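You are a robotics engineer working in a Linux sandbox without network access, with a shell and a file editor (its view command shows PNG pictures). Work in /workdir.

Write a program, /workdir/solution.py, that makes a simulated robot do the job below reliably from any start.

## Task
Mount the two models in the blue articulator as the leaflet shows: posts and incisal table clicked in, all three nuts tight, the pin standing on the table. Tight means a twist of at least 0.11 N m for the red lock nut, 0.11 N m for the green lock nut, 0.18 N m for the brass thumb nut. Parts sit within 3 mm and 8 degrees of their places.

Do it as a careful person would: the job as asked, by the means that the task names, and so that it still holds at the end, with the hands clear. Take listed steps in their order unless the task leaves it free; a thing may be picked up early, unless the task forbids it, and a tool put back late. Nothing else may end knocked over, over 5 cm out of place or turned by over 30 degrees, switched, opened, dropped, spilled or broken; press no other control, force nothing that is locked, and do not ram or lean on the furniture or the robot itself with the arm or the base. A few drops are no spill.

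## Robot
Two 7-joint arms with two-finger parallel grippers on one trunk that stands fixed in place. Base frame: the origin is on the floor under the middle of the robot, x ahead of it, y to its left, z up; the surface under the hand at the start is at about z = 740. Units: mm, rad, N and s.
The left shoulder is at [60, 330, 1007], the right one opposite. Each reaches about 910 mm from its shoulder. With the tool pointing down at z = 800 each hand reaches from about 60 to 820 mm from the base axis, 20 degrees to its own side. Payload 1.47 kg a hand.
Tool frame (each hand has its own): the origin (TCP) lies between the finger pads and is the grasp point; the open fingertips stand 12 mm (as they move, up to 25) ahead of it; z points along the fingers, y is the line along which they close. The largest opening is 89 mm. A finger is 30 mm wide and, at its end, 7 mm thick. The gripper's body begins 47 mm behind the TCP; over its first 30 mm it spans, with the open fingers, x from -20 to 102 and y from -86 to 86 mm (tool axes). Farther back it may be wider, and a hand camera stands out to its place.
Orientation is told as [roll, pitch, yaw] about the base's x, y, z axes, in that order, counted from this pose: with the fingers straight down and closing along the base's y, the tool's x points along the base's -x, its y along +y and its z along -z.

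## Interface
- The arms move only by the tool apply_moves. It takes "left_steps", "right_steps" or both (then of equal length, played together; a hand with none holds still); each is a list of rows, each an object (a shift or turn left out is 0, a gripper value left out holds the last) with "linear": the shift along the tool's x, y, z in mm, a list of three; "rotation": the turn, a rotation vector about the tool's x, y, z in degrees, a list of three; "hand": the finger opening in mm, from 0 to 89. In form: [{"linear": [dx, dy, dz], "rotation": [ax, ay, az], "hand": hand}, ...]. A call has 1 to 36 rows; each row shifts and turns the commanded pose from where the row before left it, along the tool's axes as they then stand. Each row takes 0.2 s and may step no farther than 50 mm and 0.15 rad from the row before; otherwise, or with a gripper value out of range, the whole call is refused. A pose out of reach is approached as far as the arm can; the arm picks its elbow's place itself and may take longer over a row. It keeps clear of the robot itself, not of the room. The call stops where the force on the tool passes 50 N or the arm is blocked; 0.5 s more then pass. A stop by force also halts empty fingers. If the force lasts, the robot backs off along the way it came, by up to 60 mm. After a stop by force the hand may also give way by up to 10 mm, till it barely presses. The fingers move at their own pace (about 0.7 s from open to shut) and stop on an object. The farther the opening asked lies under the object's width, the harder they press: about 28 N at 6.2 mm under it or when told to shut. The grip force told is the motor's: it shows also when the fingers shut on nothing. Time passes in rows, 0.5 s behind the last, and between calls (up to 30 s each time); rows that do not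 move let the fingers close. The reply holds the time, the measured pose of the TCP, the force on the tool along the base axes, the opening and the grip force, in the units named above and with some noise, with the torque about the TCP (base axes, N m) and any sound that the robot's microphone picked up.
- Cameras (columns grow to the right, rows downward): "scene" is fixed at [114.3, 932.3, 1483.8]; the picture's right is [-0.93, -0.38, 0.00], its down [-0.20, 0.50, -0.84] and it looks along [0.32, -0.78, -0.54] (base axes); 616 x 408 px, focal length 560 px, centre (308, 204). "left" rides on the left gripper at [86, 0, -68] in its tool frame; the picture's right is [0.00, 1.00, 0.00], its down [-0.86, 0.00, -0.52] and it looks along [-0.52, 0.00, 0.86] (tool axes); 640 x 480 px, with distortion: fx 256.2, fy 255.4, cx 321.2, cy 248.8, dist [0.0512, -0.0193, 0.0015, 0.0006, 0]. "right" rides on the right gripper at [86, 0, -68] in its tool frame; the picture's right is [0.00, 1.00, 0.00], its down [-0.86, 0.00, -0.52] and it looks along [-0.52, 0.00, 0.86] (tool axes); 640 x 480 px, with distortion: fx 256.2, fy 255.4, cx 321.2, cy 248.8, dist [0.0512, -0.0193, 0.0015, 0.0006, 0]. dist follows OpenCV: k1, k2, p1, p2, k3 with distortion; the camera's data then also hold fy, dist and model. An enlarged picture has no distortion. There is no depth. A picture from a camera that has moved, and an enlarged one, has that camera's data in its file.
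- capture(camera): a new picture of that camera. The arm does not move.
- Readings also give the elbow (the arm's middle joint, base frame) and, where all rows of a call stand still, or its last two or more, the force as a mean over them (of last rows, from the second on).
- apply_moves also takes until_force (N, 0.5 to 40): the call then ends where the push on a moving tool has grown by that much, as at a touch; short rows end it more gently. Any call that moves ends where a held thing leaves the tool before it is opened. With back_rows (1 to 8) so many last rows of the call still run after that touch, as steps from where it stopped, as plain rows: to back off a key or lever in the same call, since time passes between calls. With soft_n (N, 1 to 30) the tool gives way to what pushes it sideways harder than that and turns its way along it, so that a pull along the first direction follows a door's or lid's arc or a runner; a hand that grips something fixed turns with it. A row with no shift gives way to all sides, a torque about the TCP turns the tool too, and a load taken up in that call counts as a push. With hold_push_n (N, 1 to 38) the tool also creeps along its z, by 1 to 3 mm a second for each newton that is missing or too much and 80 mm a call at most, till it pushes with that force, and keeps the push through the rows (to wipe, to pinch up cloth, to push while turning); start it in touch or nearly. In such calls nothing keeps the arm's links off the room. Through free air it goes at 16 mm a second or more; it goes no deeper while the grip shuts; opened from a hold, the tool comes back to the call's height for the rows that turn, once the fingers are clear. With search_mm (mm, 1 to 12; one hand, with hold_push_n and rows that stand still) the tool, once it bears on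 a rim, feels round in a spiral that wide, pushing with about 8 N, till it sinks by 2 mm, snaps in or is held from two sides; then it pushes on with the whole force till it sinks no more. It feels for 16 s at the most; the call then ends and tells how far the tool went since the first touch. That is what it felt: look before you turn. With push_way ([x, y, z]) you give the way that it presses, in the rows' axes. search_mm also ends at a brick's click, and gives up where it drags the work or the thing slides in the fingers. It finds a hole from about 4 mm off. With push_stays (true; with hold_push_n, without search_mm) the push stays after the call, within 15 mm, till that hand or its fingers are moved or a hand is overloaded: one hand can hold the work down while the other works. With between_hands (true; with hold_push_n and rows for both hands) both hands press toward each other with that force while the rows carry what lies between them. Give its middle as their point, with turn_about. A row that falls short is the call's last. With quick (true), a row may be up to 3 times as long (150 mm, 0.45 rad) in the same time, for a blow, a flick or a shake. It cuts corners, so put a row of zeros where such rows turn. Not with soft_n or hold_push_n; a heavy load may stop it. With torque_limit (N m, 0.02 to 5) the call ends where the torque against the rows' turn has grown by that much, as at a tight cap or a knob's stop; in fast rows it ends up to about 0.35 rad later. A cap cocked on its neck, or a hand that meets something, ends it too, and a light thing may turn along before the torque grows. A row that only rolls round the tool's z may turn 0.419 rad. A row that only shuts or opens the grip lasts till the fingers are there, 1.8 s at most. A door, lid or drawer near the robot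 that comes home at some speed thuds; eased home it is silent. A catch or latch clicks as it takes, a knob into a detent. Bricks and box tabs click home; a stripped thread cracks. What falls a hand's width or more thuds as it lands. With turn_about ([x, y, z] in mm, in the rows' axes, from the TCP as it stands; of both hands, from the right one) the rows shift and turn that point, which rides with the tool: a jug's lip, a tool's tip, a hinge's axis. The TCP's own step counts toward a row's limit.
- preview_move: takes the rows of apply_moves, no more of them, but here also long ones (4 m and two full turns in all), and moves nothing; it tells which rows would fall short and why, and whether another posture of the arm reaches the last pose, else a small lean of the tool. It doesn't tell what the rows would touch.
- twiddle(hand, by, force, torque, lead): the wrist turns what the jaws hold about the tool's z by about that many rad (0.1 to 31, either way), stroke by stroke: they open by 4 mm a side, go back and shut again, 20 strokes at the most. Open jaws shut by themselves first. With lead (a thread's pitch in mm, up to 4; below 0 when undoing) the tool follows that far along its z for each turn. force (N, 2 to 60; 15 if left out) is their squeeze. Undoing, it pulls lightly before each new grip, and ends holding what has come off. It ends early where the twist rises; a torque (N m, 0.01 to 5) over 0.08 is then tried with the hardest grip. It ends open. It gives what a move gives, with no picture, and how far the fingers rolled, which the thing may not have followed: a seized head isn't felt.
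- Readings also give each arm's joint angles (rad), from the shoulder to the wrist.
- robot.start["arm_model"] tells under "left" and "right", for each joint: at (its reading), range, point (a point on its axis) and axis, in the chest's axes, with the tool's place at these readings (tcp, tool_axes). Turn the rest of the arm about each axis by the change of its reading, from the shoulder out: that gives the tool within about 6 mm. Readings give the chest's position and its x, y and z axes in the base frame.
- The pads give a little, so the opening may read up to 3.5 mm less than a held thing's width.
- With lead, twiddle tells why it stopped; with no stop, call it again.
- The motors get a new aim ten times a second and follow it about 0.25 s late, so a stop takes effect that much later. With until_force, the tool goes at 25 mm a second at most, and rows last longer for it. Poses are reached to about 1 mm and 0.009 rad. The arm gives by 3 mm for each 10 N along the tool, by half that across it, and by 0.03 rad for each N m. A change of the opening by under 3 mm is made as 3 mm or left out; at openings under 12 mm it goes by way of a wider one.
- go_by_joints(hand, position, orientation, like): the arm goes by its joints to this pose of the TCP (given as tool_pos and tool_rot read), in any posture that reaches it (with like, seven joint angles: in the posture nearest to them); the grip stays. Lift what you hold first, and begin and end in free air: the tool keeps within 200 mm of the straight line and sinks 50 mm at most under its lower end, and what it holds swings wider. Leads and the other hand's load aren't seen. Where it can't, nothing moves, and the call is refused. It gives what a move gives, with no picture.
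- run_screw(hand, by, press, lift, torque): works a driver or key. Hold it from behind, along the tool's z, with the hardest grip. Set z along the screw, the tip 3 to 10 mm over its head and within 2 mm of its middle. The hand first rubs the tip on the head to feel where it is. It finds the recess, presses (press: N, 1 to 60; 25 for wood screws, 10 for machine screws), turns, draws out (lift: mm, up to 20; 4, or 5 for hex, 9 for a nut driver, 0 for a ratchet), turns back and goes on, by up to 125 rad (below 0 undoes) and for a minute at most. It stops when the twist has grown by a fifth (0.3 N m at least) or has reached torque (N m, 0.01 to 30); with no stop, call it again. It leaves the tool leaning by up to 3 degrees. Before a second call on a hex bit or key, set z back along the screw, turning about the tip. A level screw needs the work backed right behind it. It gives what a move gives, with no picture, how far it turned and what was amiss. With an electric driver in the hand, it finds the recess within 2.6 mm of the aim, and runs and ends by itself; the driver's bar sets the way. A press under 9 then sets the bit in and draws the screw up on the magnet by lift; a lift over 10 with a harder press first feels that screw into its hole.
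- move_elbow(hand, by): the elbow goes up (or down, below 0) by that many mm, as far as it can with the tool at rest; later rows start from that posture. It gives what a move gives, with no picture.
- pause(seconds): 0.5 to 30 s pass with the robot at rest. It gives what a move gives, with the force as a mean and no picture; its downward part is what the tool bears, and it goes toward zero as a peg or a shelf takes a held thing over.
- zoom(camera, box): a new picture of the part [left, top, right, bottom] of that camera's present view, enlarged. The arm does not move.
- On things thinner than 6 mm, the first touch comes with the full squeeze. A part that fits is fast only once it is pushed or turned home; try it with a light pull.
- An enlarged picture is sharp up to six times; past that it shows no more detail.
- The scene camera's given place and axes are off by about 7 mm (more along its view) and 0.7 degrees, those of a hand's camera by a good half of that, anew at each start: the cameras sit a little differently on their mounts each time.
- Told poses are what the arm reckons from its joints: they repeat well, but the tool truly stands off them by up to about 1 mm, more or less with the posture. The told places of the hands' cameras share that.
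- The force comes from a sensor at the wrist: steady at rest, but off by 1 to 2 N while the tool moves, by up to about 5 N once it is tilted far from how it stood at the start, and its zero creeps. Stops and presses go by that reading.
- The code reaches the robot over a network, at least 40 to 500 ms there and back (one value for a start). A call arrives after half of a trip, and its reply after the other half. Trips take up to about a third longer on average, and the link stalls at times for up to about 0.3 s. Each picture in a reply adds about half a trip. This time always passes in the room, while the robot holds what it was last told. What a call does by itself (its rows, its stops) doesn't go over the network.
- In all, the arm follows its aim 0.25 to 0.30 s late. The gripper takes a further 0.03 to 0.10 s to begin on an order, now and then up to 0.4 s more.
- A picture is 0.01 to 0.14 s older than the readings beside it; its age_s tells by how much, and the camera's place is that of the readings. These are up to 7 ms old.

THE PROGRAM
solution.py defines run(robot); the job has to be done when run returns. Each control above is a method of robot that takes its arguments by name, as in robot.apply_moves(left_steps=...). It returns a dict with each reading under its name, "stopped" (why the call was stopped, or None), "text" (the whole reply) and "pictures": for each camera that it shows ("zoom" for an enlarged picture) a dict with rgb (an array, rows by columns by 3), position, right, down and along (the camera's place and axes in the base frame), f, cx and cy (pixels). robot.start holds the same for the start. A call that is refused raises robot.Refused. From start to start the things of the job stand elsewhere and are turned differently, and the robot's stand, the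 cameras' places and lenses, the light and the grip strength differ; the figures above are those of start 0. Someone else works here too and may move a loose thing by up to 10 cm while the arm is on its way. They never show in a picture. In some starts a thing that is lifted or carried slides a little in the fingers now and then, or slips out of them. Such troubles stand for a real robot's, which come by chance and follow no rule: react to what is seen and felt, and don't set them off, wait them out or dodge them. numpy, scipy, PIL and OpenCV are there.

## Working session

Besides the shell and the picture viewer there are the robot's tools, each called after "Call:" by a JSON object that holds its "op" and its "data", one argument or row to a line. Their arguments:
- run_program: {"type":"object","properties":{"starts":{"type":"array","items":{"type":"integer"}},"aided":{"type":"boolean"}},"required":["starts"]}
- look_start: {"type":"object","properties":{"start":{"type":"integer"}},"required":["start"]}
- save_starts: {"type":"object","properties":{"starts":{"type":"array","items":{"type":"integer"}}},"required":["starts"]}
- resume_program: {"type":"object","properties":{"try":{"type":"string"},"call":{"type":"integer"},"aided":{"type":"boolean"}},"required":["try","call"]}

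Start 0 reads:
time_s: 0.0
left_tool_pos: [421.0, 191.6, 1079.8]
left_tool_rot: [0.0, 0.0, 0.0]
left_contact_force: [0.0, 0.0, 0.0]
left_ft_torque: [0.0, 0.0, 0.0]
left_grip_width: 88.7
left_gripper_force: 0.2
left_joint angles: [0.668, -0.321, -0.251, 2.032, -0.08, 1.422, -2.702]
left_elbow: [33.1, 367.8, 1300.9]
right_tool_pos: [401.1, -230.7, 1073.2]
right_tool_rot: [0.0, 0.0, 0.0]
right_contact_force: [0.0, 0.0, 0.0]
right_ft_torque: [0.0, 0.0, 0.0]
right_grip_width: 88.7
right_gripper_force: 0.0
right_joint angles: [1.347, -0.656, -0.763, 2.119, -0.435, 1.534, -2.424]
right_elbow: [63.1, -483.1, 1262.0]
chest position: [-0.1, -0.1, 1007.0]
chest axes: [[1.0, 0.0004, 0.0], [-0.0004, 1.0, 0.0], [0.0, 0.0, 1.0]]
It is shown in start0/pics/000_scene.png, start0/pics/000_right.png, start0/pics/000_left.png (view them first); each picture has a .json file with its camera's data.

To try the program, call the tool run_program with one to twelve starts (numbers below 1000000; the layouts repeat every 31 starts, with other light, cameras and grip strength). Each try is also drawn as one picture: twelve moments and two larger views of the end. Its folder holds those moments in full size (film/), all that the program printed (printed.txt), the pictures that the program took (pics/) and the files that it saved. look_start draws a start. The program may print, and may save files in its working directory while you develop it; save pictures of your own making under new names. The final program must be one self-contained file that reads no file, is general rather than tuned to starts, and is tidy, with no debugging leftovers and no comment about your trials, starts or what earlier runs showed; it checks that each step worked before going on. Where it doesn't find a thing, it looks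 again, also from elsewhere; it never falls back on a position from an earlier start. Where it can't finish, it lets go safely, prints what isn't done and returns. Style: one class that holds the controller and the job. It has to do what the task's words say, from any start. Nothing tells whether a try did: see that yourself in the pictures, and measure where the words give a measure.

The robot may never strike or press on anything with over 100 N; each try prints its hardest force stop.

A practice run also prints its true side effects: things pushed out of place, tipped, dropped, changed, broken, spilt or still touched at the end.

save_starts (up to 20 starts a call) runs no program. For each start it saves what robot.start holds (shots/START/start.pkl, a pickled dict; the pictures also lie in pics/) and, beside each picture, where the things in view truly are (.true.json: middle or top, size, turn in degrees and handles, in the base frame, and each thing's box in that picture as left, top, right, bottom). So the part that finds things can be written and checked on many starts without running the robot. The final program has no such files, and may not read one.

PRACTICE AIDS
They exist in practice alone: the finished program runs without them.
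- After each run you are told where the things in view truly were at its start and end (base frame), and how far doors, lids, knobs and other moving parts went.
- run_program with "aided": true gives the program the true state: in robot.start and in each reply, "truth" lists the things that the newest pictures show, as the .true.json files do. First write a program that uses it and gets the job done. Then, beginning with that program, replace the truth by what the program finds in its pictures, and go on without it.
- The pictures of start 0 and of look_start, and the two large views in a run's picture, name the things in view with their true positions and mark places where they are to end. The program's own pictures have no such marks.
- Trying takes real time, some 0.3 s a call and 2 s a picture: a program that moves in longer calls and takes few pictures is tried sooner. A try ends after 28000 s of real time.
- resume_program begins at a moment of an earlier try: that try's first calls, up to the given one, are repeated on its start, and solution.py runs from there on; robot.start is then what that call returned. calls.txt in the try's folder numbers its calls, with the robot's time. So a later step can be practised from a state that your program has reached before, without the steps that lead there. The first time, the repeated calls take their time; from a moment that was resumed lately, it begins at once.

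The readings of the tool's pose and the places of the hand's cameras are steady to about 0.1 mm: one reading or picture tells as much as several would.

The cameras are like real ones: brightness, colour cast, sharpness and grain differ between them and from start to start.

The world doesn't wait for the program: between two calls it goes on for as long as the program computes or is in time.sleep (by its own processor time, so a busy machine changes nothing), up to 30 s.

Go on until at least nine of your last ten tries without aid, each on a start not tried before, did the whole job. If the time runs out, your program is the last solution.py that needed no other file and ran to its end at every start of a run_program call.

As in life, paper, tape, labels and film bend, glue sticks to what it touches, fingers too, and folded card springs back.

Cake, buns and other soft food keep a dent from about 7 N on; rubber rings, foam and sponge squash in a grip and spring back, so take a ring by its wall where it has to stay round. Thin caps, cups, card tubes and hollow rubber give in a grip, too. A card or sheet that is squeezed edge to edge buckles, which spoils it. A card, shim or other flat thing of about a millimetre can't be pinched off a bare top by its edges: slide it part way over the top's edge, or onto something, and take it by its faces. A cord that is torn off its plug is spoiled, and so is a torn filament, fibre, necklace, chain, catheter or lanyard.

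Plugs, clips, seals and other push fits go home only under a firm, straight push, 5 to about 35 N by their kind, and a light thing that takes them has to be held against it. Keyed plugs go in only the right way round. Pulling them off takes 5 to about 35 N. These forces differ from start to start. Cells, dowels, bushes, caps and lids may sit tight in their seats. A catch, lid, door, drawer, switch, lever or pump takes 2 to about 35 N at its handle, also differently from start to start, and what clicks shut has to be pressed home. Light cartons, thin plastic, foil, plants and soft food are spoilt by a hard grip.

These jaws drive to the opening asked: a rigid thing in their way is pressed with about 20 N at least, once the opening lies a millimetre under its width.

```bash
cd /workdir; ls -laR . | head -50; cat start0/pics/*.json; nproc; free -g; python3 -V
```

```text
.:
total 16
drwxr-xr-x  4 agent agent 4096 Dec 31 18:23 .
drwxr-xr-x 22 root  root  4096 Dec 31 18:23 ..
drwxr-xr-x  2 agent agent 4096 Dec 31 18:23 pics
drwxr-xr-x  3 agent agent 4096 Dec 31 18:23 start0

./pics:
total 8
drwxr-xr-x 2 agent agent 4096 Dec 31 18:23 .
drwxr-xr-x 4 agent agent 4096 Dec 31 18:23 ..

./start0:
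total 12
drwxr-xr-x 3 agent agent 4096 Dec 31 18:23 .
drwxr-xr-x 4 agent agent 4096 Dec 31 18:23 ..
drwxr-xr-x 2 agent agent 4096 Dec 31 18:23 pics

./start0/pics:
total 1300
drwxr-xr-x 2 agent agent   4096 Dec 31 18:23 .
drwxr-xr-x 3 agent agent   4096 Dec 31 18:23 ..
-rw-r--r-- 1 agent agent    273 Jan  1  1970 000_left.json
-rw-r--r-- 1 agent agent 483409 Jan  1  1970 000_left.png
-rw-r--r-- 1 agent agent    273 Jan  1  1970 000_right.json
-rw-r--r-- 1 agent agent 385933 Jan  1  1970 000_right.png
-rw-r--r-- 1 agent agent    197 Jan  1  1970 000_scene.json
-rw-r--r-- 1 agent agent 431482 Jan  1  1970 000_scene.png
{"position": [335.0, 191.1, 1148.3], "right": [0.0014, 1.0, -0.0009], "down": [0.8563, -0.0008, 0.5164], "along": [0.5164, -0.0015, -0.8563], "f": 256.2, "cx": 321.2, "cy": 248.8, "fy": 255.4, "dist": [0.0512, -0.0193, 0.0015, 0.0006, 0], "model": "radial", "age_s": 0.025}{"position": [315.4, -230.6, 1141.2], "right": [0.0006, 1.0, -0.0013], "down": [0.8566, 0.0002, 0.5161], "along": [0.5161, -0.0014, -0.8566], "f": 256.2, "cx": 321.2, "cy": 248.8, "fy": 255.4, "dist": [0.0512, -0.0193, 0.0015, 0.0006, 0], "model": "radial", "age_s": 0.028}{"position": [114.3, 932.3, 1483.8], "right": [-0.9268, -0.3755, 0.0], "down": [-0.2017, 0.4979, -0.8435], "along": [0.3167, -0.7818, -0.5372], "f": 560.5, "cx": 308.0, "cy": 204.0, "age_s": 0.117}2
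               total        used        free      shared  buff/cache   available
Mem:               3           0           3           0           0           3
Swap:              0           0           0
Python 3.13.15
```

View /workdir/start0/pics/000_scene.png

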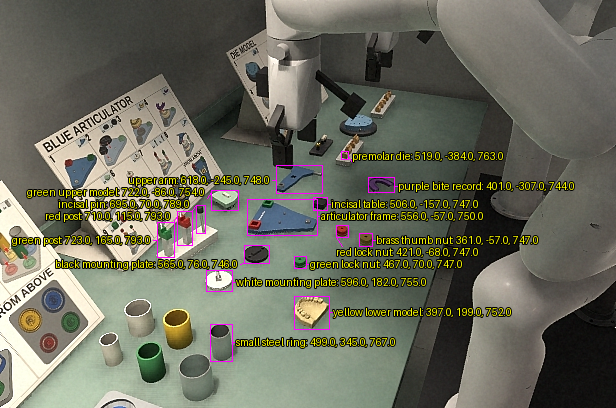

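View /workdir/start0/pics/000_left.png

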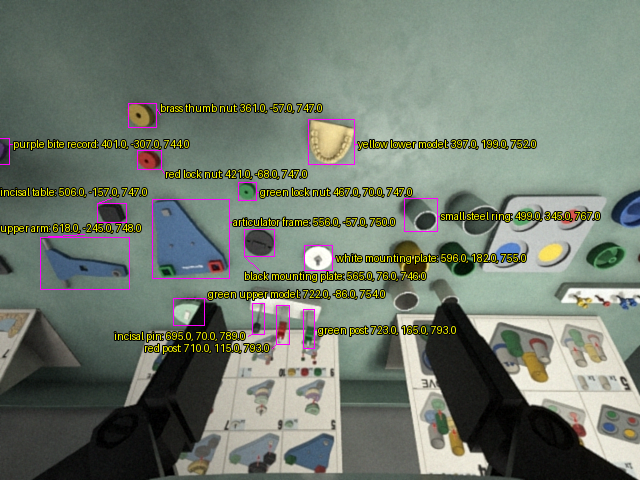

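View /workdir/start0/pics/000_right.png

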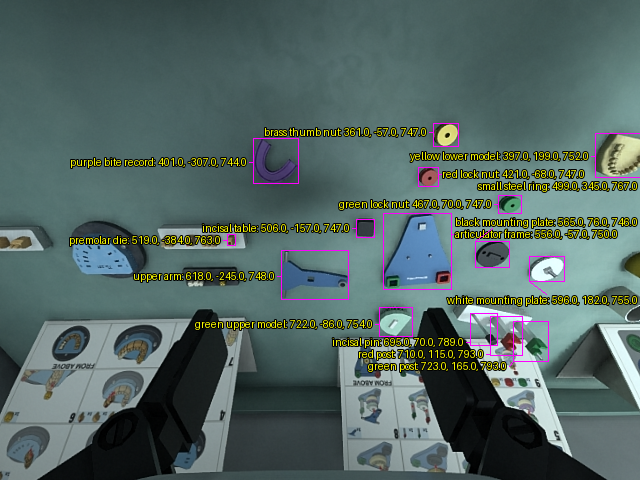

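Call:
{"op": "save_starts", "data": {
  "starts": [0,1,2,3,4,5,6,7,8,9,10,11,12,13,14,15]
}}

```text
shots/0: start.pkl, pics/000_scene.true.json, pics/000_right.true.json, pics/000_left.true.json
shots/1: start.pkl, pics/000_scene.true.json, pics/000_right.true.json, pics/000_left.true.json
shots/2: start.pkl, pics/000_scene.true.json, pics/000_right.true.json, pics/000_left.true.json
shots/3: start.pkl, pics/000_scene.true.json, pics/000_right.true.json, pics/000_left.true.json
shots/4: start.pkl, pics/000_scene.true.json, pics/000_right.true.json, pics/000_left.true.json
shots/5: start.pkl, pics/000_scene.true.json, pics/000_right.true.json, pics/000_left.true.json
shots/6: start.pkl, pics/000_scene.true.json, pics/000_right.true.json, pics/000_left.true.json
shots/7: start.pkl, pics/000_scene.true.json, pics/000_right.true.json, pics/000_left.true.json
shots/8: start.pkl, pics/000_scene.true.json, pics/000_right.true.json, pics/000_left.true.json
shots/9: start.pkl, pics/000_scene.true.json, pics/000_right.true.json, pics/000_left.true.json
shots/10: start.pkl, pics/000_scene.true.json, pics/000_right.true.json, pics/000_left.true.json
shots/11: start.pkl, pics/000_scene.true.json, pics/000_right.true.json, pics/000_left.true.json
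shots/12: start.pkl, pics/000_scene.true.json, pics/000_right.true.json, pics/000_left.true.json
shots/13: start.pkl, pics/000_scene.true.json, pics/000_right.true.json, pics/000_left.true.json
shots/14: start.pkl, pics/000_scene.true.json, pics/000_right.true.json, pics/000_left.true.json
shots/15: start.pkl, pics/000_scene.true.json, pics/000_right.true.json, pics/000_left.true.json
```

```bash
cd /workdir; cat > solution.py <<'EOF'
import numpy as np, pickle
from PIL import Image
def run(robot):
    print(robot.start.keys())
    print(robot.start['text'])
    print(robot.start.get('truth'))
    print(robot.start['arm_model'])
    r=robot.zoom(camera='scene', box=[30,70,230,250])
    print(r['text'], r.keys())
    for b in ([40,70,140,170],[100,70,200,170],[40,140,140,240],[110,130,210,230],[140,180,240,280],[230,150,340,250],[300,160,410,260],[200,230,340,340]):
        r=robot.zoom(camera='scene', box=b)
    print({k:(v if k!='rgb' else v.shape) for k,v in r['pictures']['zoom'].items()})
    print([m for m in dir(robot) if not m.startswith('_')])
EOF
```

```text
(no output)
```

Call:
{"op": "run_program", "data": {
  "starts": [0],
  "aided": true
}}

```text
start 0: the program ran to its end; ended at 3 s after 9 calls; force stops 0; side effects: none; picture: runs/002_start0/film.png
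truly, at the start (base frame, mm): articulator frame middle [556.0, -57.0, 750.0], turned -84.0 degrees; incisal pin middle [695.0, 70.0, 789.0], turned -105.0 degrees; black mounting plate middle [565.0, 76.0, 746.0], turned -110.0 degrees; white mounting plate middle [596.0, 182.0, 755.0], turned -55.0 degrees; yellow lower model middle [397.0, 199.0, 752.0], turned 79.0 degrees; purple bite record middle [401.0, -307.0, 744.0], turned 52.0 degrees; green upper model middle [722.0, -86.0, 754.0], turned -23.0 degrees; upper arm middle [618.0, -245.0, 748.0], turned 172.0 degrees; red post middle [710.0, 115.0, 793.0], turned -105.0 degrees; red lock nut middle [421.0, -68.0, 747.0], turned 64.0 degrees; green post middle [723.0, 165.0, 793.0], turned -105.0 degrees; green lock nut middle [467.0, 70.0, 747.0], turned 162.0 degrees; incisal table middle [506.0, -157.0, 747.0], turned -2.0 degrees; brass thumb nut middle [361.0, -57.0, 747.0], turned 157.0 degrees; small steel ring middle [499.0, 345.0, 767.0], turned -90.0 degrees; premolar die middle [519.0, -384.0, 763.0], turned -90.0 degrees
truly, at the end (base frame, mm): articulator frame middle [556.0, -57.0, 750.0], turned -84.0 degrees; incisal pin middle [695.0, 70.0, 789.0], turned -105.0 degrees; black mounting plate middle [565.0, 76.0, 746.0], turned -110.0 degrees; white mounting plate middle [596.0, 182.0, 755.0], turned -55.0 degrees; yellow lower model middle [397.0, 199.0, 752.0], turned 79.0 degrees; purple bite record middle [401.0, -307.0, 744.0], turned 52.0 degrees; green upper model middle [722.0, -86.0, 754.0], turned -23.0 degrees; upper arm middle [618.0, -245.0, 748.0], turned 172.0 degrees; red post middle [710.0, 115.0, 793.0], turned -105.0 degrees; red lock nut middle [421.0, -68.0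, 747.0], turned 64.0 degrees; green post middle [723.0, 165.0, 793.0], turned -105.0 degrees; green lock nut middle [467.0, 70.0, 747.0], turned 162.0 degrees; incisal table middle [506.0, -157.0, 747.0], turned -2.0 degrees; brass thumb nut middle [361.0, -57.0, 747.0], turned 157.0 degrees; small steel ring middle [499.0, 345.0, 767.0], turned -90.0 degrees; premolar die middle [519.0, -384.0, 763.0], turned -90.0 degrees
.0, 747.0], 'size': [28.0, 28.0, 15.0], 'yaw': -2.0, 'tilt': 0, 'foot_top_z': [740.0, 755.0]}, {'name': 'brass thumb nut', 'centre': [361.0, -57.0, 747.0], 'size': [28.0, 28.0, 14.0], 'yaw': 157.0, 'tilt': 0, 'foot_top_z': [740.0, 754.0]}, {'name': 'small steel ring', 'centre': [499.0, 345.0, 767.0], 'size': [34.0, 34.0, 54.0], 'yaw': -90.0, 'tilt': 0, 'foot_top_z': [740.0, 794.0]}, {'name': 'premolar die', 'centre': [519.0, -384.0, 763.0], 'size': [8.0, 16.0, 31.0], 'yaw': -90.0, 'tilt': 0, 'foot_top_z': [747.0, 778.0]}]
{'left': {'at': [0.66776, -0.32166, -0.25063, 2.03226, -0.07994, 1.42262, -2.70107], 'range': [[-3.05433, 3.05433], [-2.02458, 2.05949], [-3.05433, 3.05433], [-0.05236, 3.15905], [-3.05433, 3.05433], [-1.65806, 3.10669], [-3.05433, 3.05433]], 'point': [[60.0, 330.0, 0.0], [60.0, 330.0, 0.0], [-12.7, 387.4, 278.0], [33.2, 367.7, 294.1], [352.5, 223.7, 319.7], [352.5, 223.7, 319.7], [421.1, 191.3, 222.7]], 'axis': [[0.0, 0.0, -1.0], [0.6193, 0.7852, 0.0], [0.2482, -0.1958, -0.9487], [0.4152, 0.9064, -0.0784], [-0.8942, 0.4224, 0.1482], [0.4272, 0.9041, 0.0006], [0.0002, -0.0007, 1.0]], 'slides': [False, False, False, False, False, False, False], 'tcp': [421.1, 191.4, 72.9], 'tool_axes': [[-1.0, 0.0008, 0.0002], [0.0008, 1.0, 0.0007], [-0.0002, 0.0007, -1.0]]}, 'right': {'at': [1.34809, -0.65607, -0.76236, 2.11935, -0.43476, 1.53414, -2.42444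], 'range': [[-3.05433, 3.05433], [-2.02458, 2.05949], [-3.05433, 3.05433], [-0.05236, 3.15905], [-3.05433, 3.05433], [-1.65806, 3.10669], [-3.05433, 3.05433]], 'point': [[60.0, -330.0, 0.0], [60.0, -330.0, 0.0], [20.5, -504.3, 232.2], [62.5, -483.0, 255.3], [343.9, -280.9, 312.9], [343.9, -280.9, 312.9], [401.1, -230.9, 215.9]], 'axis': [[0.0, 0.0, 1.0], [-0.9753, 0.2209, 0.0], [-0.1347, -0.5949, 0.7924], [-0.5844, 0.6935, 0.4213], [0.753, 0.657, -0.0368], [-0.6574, 0.7535, 0.0005], [-0.0005, 0.0003, -1.0]], 'slides': [False, False, False, False, False, False, False], 'tcp': [401.0, -230.9, 66.1], 'tool_axes': [[-1.0, -0.0001, 0.0005], [-0.0001, 1.0, 0.0003], [-0.0005, 0.0003, -1.0]]}}
2.27 times; it has an f, cx and cy of its own dict_keys(['stopped', 'text', '2.27 times; it has an f, cx and cy of its own', 'truth', 'pictures'])
{'position': array([ 114.3,  932.3, 1483.8]), 'right': array([-0.9268, -0.3755,  0.    ]), 'down': array([-0.2017,  0.4979, -0.8435]), 'along': array([ 0.3167, -0.7818, -0.5372]), 'f': 2078.9, 'cx': 448.9, 'cy': -96.4, 'age_s': 0.113, 'rgb': (408, 616, 3)}
['Refused', 'start']
```

```bash
cd /workdir; ls -R runs | head -60; cat runs/002_start0/printed.txt | head -60; cat runs/002_start0/calls.txt; cat shots/0/pics/000_scene.true.json
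```

```text
runs:
002_start0

runs/002_start0:
calls.txt
film
film.png
pics
printed.txt
solution.py

runs/002_start0/film:
00_0s.png
01_0s.png
02_0s.png
03_0s.png
04_0s.png
05_0s.png
06_3s.png
07_3s.png
08_3s.png
09_3s.png
10_3s.png
11_3s.png

runs/002_start0/pics:
000_left.json
000_left.png
000_right.json
000_right.png
000_scene.json
000_scene.png
001_zoom.json
001_zoom.png
002_zoom.json
002_zoom.png
003_zoom.json
003_zoom.png
004_zoom.json
004_zoom.png
005_zoom.json
005_zoom.png
006_zoom.json
006_zoom.png
007_zoom.json
007_zoom.png
008_zoom.json
008_zoom.png
009_zoom.json
009_zoom.png
dict_keys(['stopped', 'text', 'time_s', 'left_tool_pos', 'left_tool_rot', 'left_contact_force', 'left_ft_torque', 'left_grip_width', 'left_gripper_force', 'left_joint angles', 'left_elbow', 'right_tool_pos', 'right_tool_rot', 'right_contact_force', 'right_ft_torque', 'right_grip_width', 'right_gripper_force', 'right_joint angles', 'right_elbow', 'chest position', 'chest axes', 'truth', 'pictures', 'arm_model'])
time_s: 0.0
left_tool_pos: [421.0, 191.6, 1079.8]
left_tool_rot: [0.0, 0.0, 0.0]
left_contact_force: [0.0, 0.0, 0.0]
left_ft_torque: [0.0, 0.0, 0.0]
left_grip_width: 88.7
left_gripper_force: 0.2
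left_joint angles: [0.668, -0.321, -0.251, 2.032, -0.08, 1.422, -2.702]
left_elbow: [33.1, 367.8, 1300.9]
right_tool_pos: [401.1, -230.7, 1073.2]
right_tool_rot: [0.0, 0.0, 0.0]
right_contact_force: [0.0, 0.0, 0.0]
right_ft_torque: [0.0, 0.0, 0.0]
right_grip_width: 88.7
right_gripper_force: 0.0
right_joint angles: [1.347, -0.656, -0.763, 2.119, -0.435, 1.534, -2.424]
right_elbow: [63.1, -483.1, 1262.0]
chest position: [-0.1, -0.1, 1007.0]
chest axes: [[1.0, 0.0004, 0.0], [-0.0004, 1.0, 0.0], [0.0, 0.0, 1.0]]
[{'name': 'articulator frame', 'centre': [556.0, -57.0, 750.0], 'size': [122.0, 145.0, 21.0], 'yaw': -84.0, 'tilt': 0, 'foot_top_z': [740.0, 761.0]}, {'name': 'incisal pin', 'centre': [695.0, 70.0, 789.0], 'size': [14.0, 14.0, 86.0], 'yaw': -105.0, 'tilt': 2, 'foot_top_z': [746.0, 832.0]}, {'name': 'black mounting plate', 'centre': [565.0, 76.0, 746.0], 'size': [52.0, 52.0, 12.0], 'yaw': -110.0, 'tilt': 0, 'foot_top_z': [740.0, 752.0]}, {'name': 'white mounting plate', 'centre': [596.0, 182.0, 755.0], 'size': [52.0, 52.0, 30.0], 'yaw': -55.0, 'tilt': 0, 'foot_top_z': [740.0, 770.0]}, {'name': 'yellow lower model', 'centre': [397.0, 199.0, 752.0], 'size': [62.0, 54.0, 23.0], 'yaw': 79.0, 'tilt': 0, 'foot_top_z': [740.0, 763.0]}, {'name': 'purple bite record', 'centre': [401.0, -307.0, 744.0], 'size': [64.0, 50.0, 8.0], 'yaw': 52.0, 'tilt': 0, 'foot_top_z': [740.0, 748.0]}, {'name': 'green upper model', 'centre': [722.0, -86.0, 754.0], 'size': [62.0, 54.0, 28.0], 'yaw': -23.0, 'tilt': 0, 'foot_top_z': [740.0, 768.0]}, {'name': 'upper arm', 'centre': [618.0, -245.0, 748.0], 'size': [112.0, 127.0, 16.0], 'yaw': 172.0, 'tilt': 0, 'foot_top_z': [740.0, 756.0]}, {'name': 'red post', 'centre': [710.0, 115.0, 793.0], 'size': [14.0, 26.0, 94.0], 'yaw': -105.0, 'tilt': 0, 'foot_top_z':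 [746.0, 840.0]}, {'name': 'red lock nut', 'centre': [421.0, -68.0, 747.0], 'size': [25.0, 25.0, 14.0], 'yaw': 64.0, 'tilt': 0, 'foot_top_z': [740.0, 754.0]}, {'name': 'green post', 'centre': [723.0, 165.0, 793.0], 'size': [14.0, 26.0, 94.0], 'yaw': -105.0, 'tilt': 0, 'foot_top_z': [746.0, 840.0]}, {'name': 'green lock nut', 'centre': [467.0, 70.0, 747.0], 'size': [25.0, 25.0, 14.0], 'yaw': 162.0, 'tilt': 0, 'foot_top_z': [740.0, 754.0]}, {'name': 'incisal table', 'centre': [506.0, -157.0, 747.0], 'size': [28.0, 28.0, 15.0], 'yaw': -2.0, 'tilt': 0, 'foot_top_z': [740.0, 755.0]}, {'name': 'brass thumb nut', 'centre': [361.0, -57.0, 747.0], 'size': [28.0, 28.0, 14.0], 'yaw': 157.0, 'tilt': 0, 'foot_top_z': [740.0, 754.0]}, {'name': 'small steel ring', 'centre': [499.0, 345.0, 767.0], 'size': [34.0, 34.0, 54.0], 'yaw': -90.0, 'tilt': 0, 'foot_top_z': [740.0, 794.0]}, {'name': 'premolar die', 'centre': [519.0, -384.0, 763.0], 'size': [8.0, 16.0, 31.0], 'yaw': -90.0, 'tilt': 0, 'foot_top_z': [747.0, 778.0]}]
{'left': {'at': [0.66776, -0.32166, -0.25063, 2.03226, -0.07994, 1.42262, -2.70107], 'range': [[-3.05433, 3.05433], [-2.02458, 2.05949], [-3.05433, 3.05433], [-0.05236, 3.15905], [-3.05433, 3.05433], [-1.65806, 3.10669], [-3.05433, 3.05433]], 'point': [[60.0, 330.0, 0.0], [60.0, 330.0, 0.0], [-12.7, 387.4, 278.0], [33.2, 367.7, 294.1], [352.5, 223.7, 319.7], [352.5, 223.7, 319.7], [421.1, 191.3, 222.7]], 'axis': [[0.0, 0.0, -1.0], [0.6193, 0.7852, 0.0], [0.2482, -0.1958, -0.9487], [0.4152, 0.9064, -0.0784], [-0.8942, 0.4224, 0.1482], [0.4272, 0.9041, 0.0006], [0.0002, -0.0007, 1.0]], 'slides': [False, False, False, False, False, False, False], 'tcp': [421.1, 191.4, 72.9], 'tool_axes': [[-1.0, 0.0008, 0.0002], [0.0008, 1.0, 0.0007], [-0.0002, 0.0007, -1.0]]}, 'right': {'at':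 [1.34809, -0.65607, -0.76236, 2.11935, -0.43476, 1.53414, -2.42444], 'range': [[-3.05433, 3.05433], [-2.02458, 2.05949], [-3.05433, 3.05433], [-0.05236, 3.15905], [-3.05433, 3.05433], [-1.65806, 3.10669], [-3.05433, 3.05433]], 'point': [[60.0, -330.0, 0.0], [60.0, -330.0, 0.0], [20.5, -504.3, 232.2], [62.5, -483.0, 255.3], [343.9, -280.9, 312.9], [343.9, -280.9, 312.9], [401.1, -230.9, 215.9]], 'axis': [[0.0, 0.0, 1.0], [-0.9753, 0.2209, 0.0], [-0.1347, -0.5949, 0.7924], [-0.5844, 0.6935, 0.4213], [0.753, 0.657, -0.0368], [-0.6574, 0.7535, 0.0005], [-0.0005, 0.0003, -1.0]], 'slides': [False, False, False, False, False, False, False], 'tcp': [401.0, -230.9, 66.1], 'tool_axes': [[-1.0, -0.0001, 0.0005], [-0.0001, 1.0, 0.0003], [-0.0005, 0.0003, -1.0]]}}
2.27 times; it has an f, cx and cy of its own dict_keys(['stopped', 'text', '2.27 times; it has an f, cx and cy of its own', 'truth', 'pictures'])
{'position': array([ 114.3,  932.3, 1483.8]), 'right': array([-0.9268, -0.3755,  0.    ]), 'down': array([-0.2017,  0.4979, -0.8435]), 'along': array([ 0.3167, -0.7818, -0.5372]), 'f': 2078.9, 'cx': 448.9, 'cy': -96.4, 'age_s': 0.113, 'rgb': (408, 616, 3)}
['Refused', 'start']
1 0.2 s zoom
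2 0.5 s zoom
3 0.9 s zoom
4 1.2 s zoom
5 1.6 s zoom
6 1.9 s zoom
7 2.3 s zoom
8 2.7 s zoom
9 3.1 s zoom
{"time_s": 0.0, "things": [{"name": "articulator frame", "centre": [556.0, -57.0, 750.0], "size": [122.0, 145.0, 21.0], "yaw": -84.0, "tilt": 0, "foot_top_z": [740.0, 761.0], "box": [247, 199, 317, 235]}, {"name": "incisal pin", "centre": [695.0, 70.0, 789.0], "size": [14.0, 14.0, 86.0], "yaw": -105.0, "tilt": 2, "foot_top_z": [746.0, 832.0], "box": [196, 205, 205, 233]}, {"name": "black mounting plate", "centre": [565.0, 76.0, 746.0], "size": [52.0, 52.0, 12.0], "yaw": -110.0, "tilt": 0, "foot_top_z": [740.0, 752.0], "box": [244, 245, 269, 263]}, {"name": "white mounting plate", "centre": [596.0, 182.0, 755.0], "size": [52.0, 52.0, 30.0], "yaw": -55.0, "tilt": 0, "foot_top_z": [740.0, 770.0], "box": [206, 270, 232, 291]}, {"name": "yellow lower model", "centre": [397.0, 199.0, 752.0], "size": [62.0, 54.0, 23.0], "yaw": 79.0, "tilt": 0, "foot_top_z": [740.0, 763.0], "box": [294, 296, 329, 329]}, {"name": "purple bite record", "centre": [401.0, -307.0, 744.0], "size": [64.0, 50.0, 8.0], "yaw": 52.0, "tilt": 0, "foot_top_z": [740.0, 748.0], "box": [368, 177, 394, 192]}, {"name": "green upper model", "centre": [722.0, -86.0, 754.0], "size": [62.0, 54.0, 28.0], "yaw": -23.0, "tilt": 0, "foot_top_z": [740.0, 768.0], "box": [211, 190, 238, 210]}, {"name": "upper arm", "centre": [618.0, -245.0, 748.0], "size": [112.0, 127.0, 16.0], "yaw": 172.0, "tilt": 0, "foot_top_z": [740.0, 756.0], "box": [276, 165, 322, 193]}, {"name": "red post", "centre": [710.0, 115.0, 793.0], "size": [14.0, 26.0, 94.0], "yaw": -105.0, "tilt": 0, "foot_top_z": [746.0, 840.0], "box": [177, 211, 192, 245]}, {"name": "red lock nut", "centre": [421.0, -68.0, 747.0], "size": [25.0, 25.0, 14.0], "yaw": 64.0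, "tilt": 0, "foot_top_z": [740.0, 754.0], "box": [336, 225, 348, 237]}, {"name": "green post", "centre": [723.0, 165.0, 793.0], "size": [14.0, 26.0, 94.0], "yaw": -105.0, "tilt": 0, "foot_top_z": [746.0, 840.0], "box": [157, 222, 174, 257]}, {"name": "green lock nut", "centre": [467.0, 70.0, 747.0], "size": [25.0, 25.0, 14.0], "yaw": 162.0, "tilt": 0, "foot_top_z": [740.0, 754.0], "box": [294, 256, 306, 268]}, {"name": "incisal table", "centre": [506.0, -157.0, 747.0], "size": [28.0, 28.0, 15.0], "yaw": -2.0, "tilt": 0, "foot_top_z": [740.0, 755.0], "box": [313, 197, 327, 210]}, {"name": "brass thumb nut", "centre": [361.0, -57.0, 747.0], "size": [28.0, 28.0, 14.0], "yaw": 157.0, "tilt": 0, "foot_top_z": [740.0, 754.0], "box": [359, 233, 372, 246]}, {"name": "small steel ring", "centre": [499.0, 345.0, 767.0], "size": [34.0, 34.0, 54.0], "yaw": -90.0, "tilt": 0, "foot_top_z": [740.0, 794.0], "box": [210, 324, 232, 361]}, {"name": "premolar die", "centre": [519.0, -384.0, 763.0], "size": [8.0, 16.0, 31.0], "yaw": -90.0, "tilt": 0, "foot_top_z": [747.0, 778.0], "box": [341, 151, 348, 159]}]}
```

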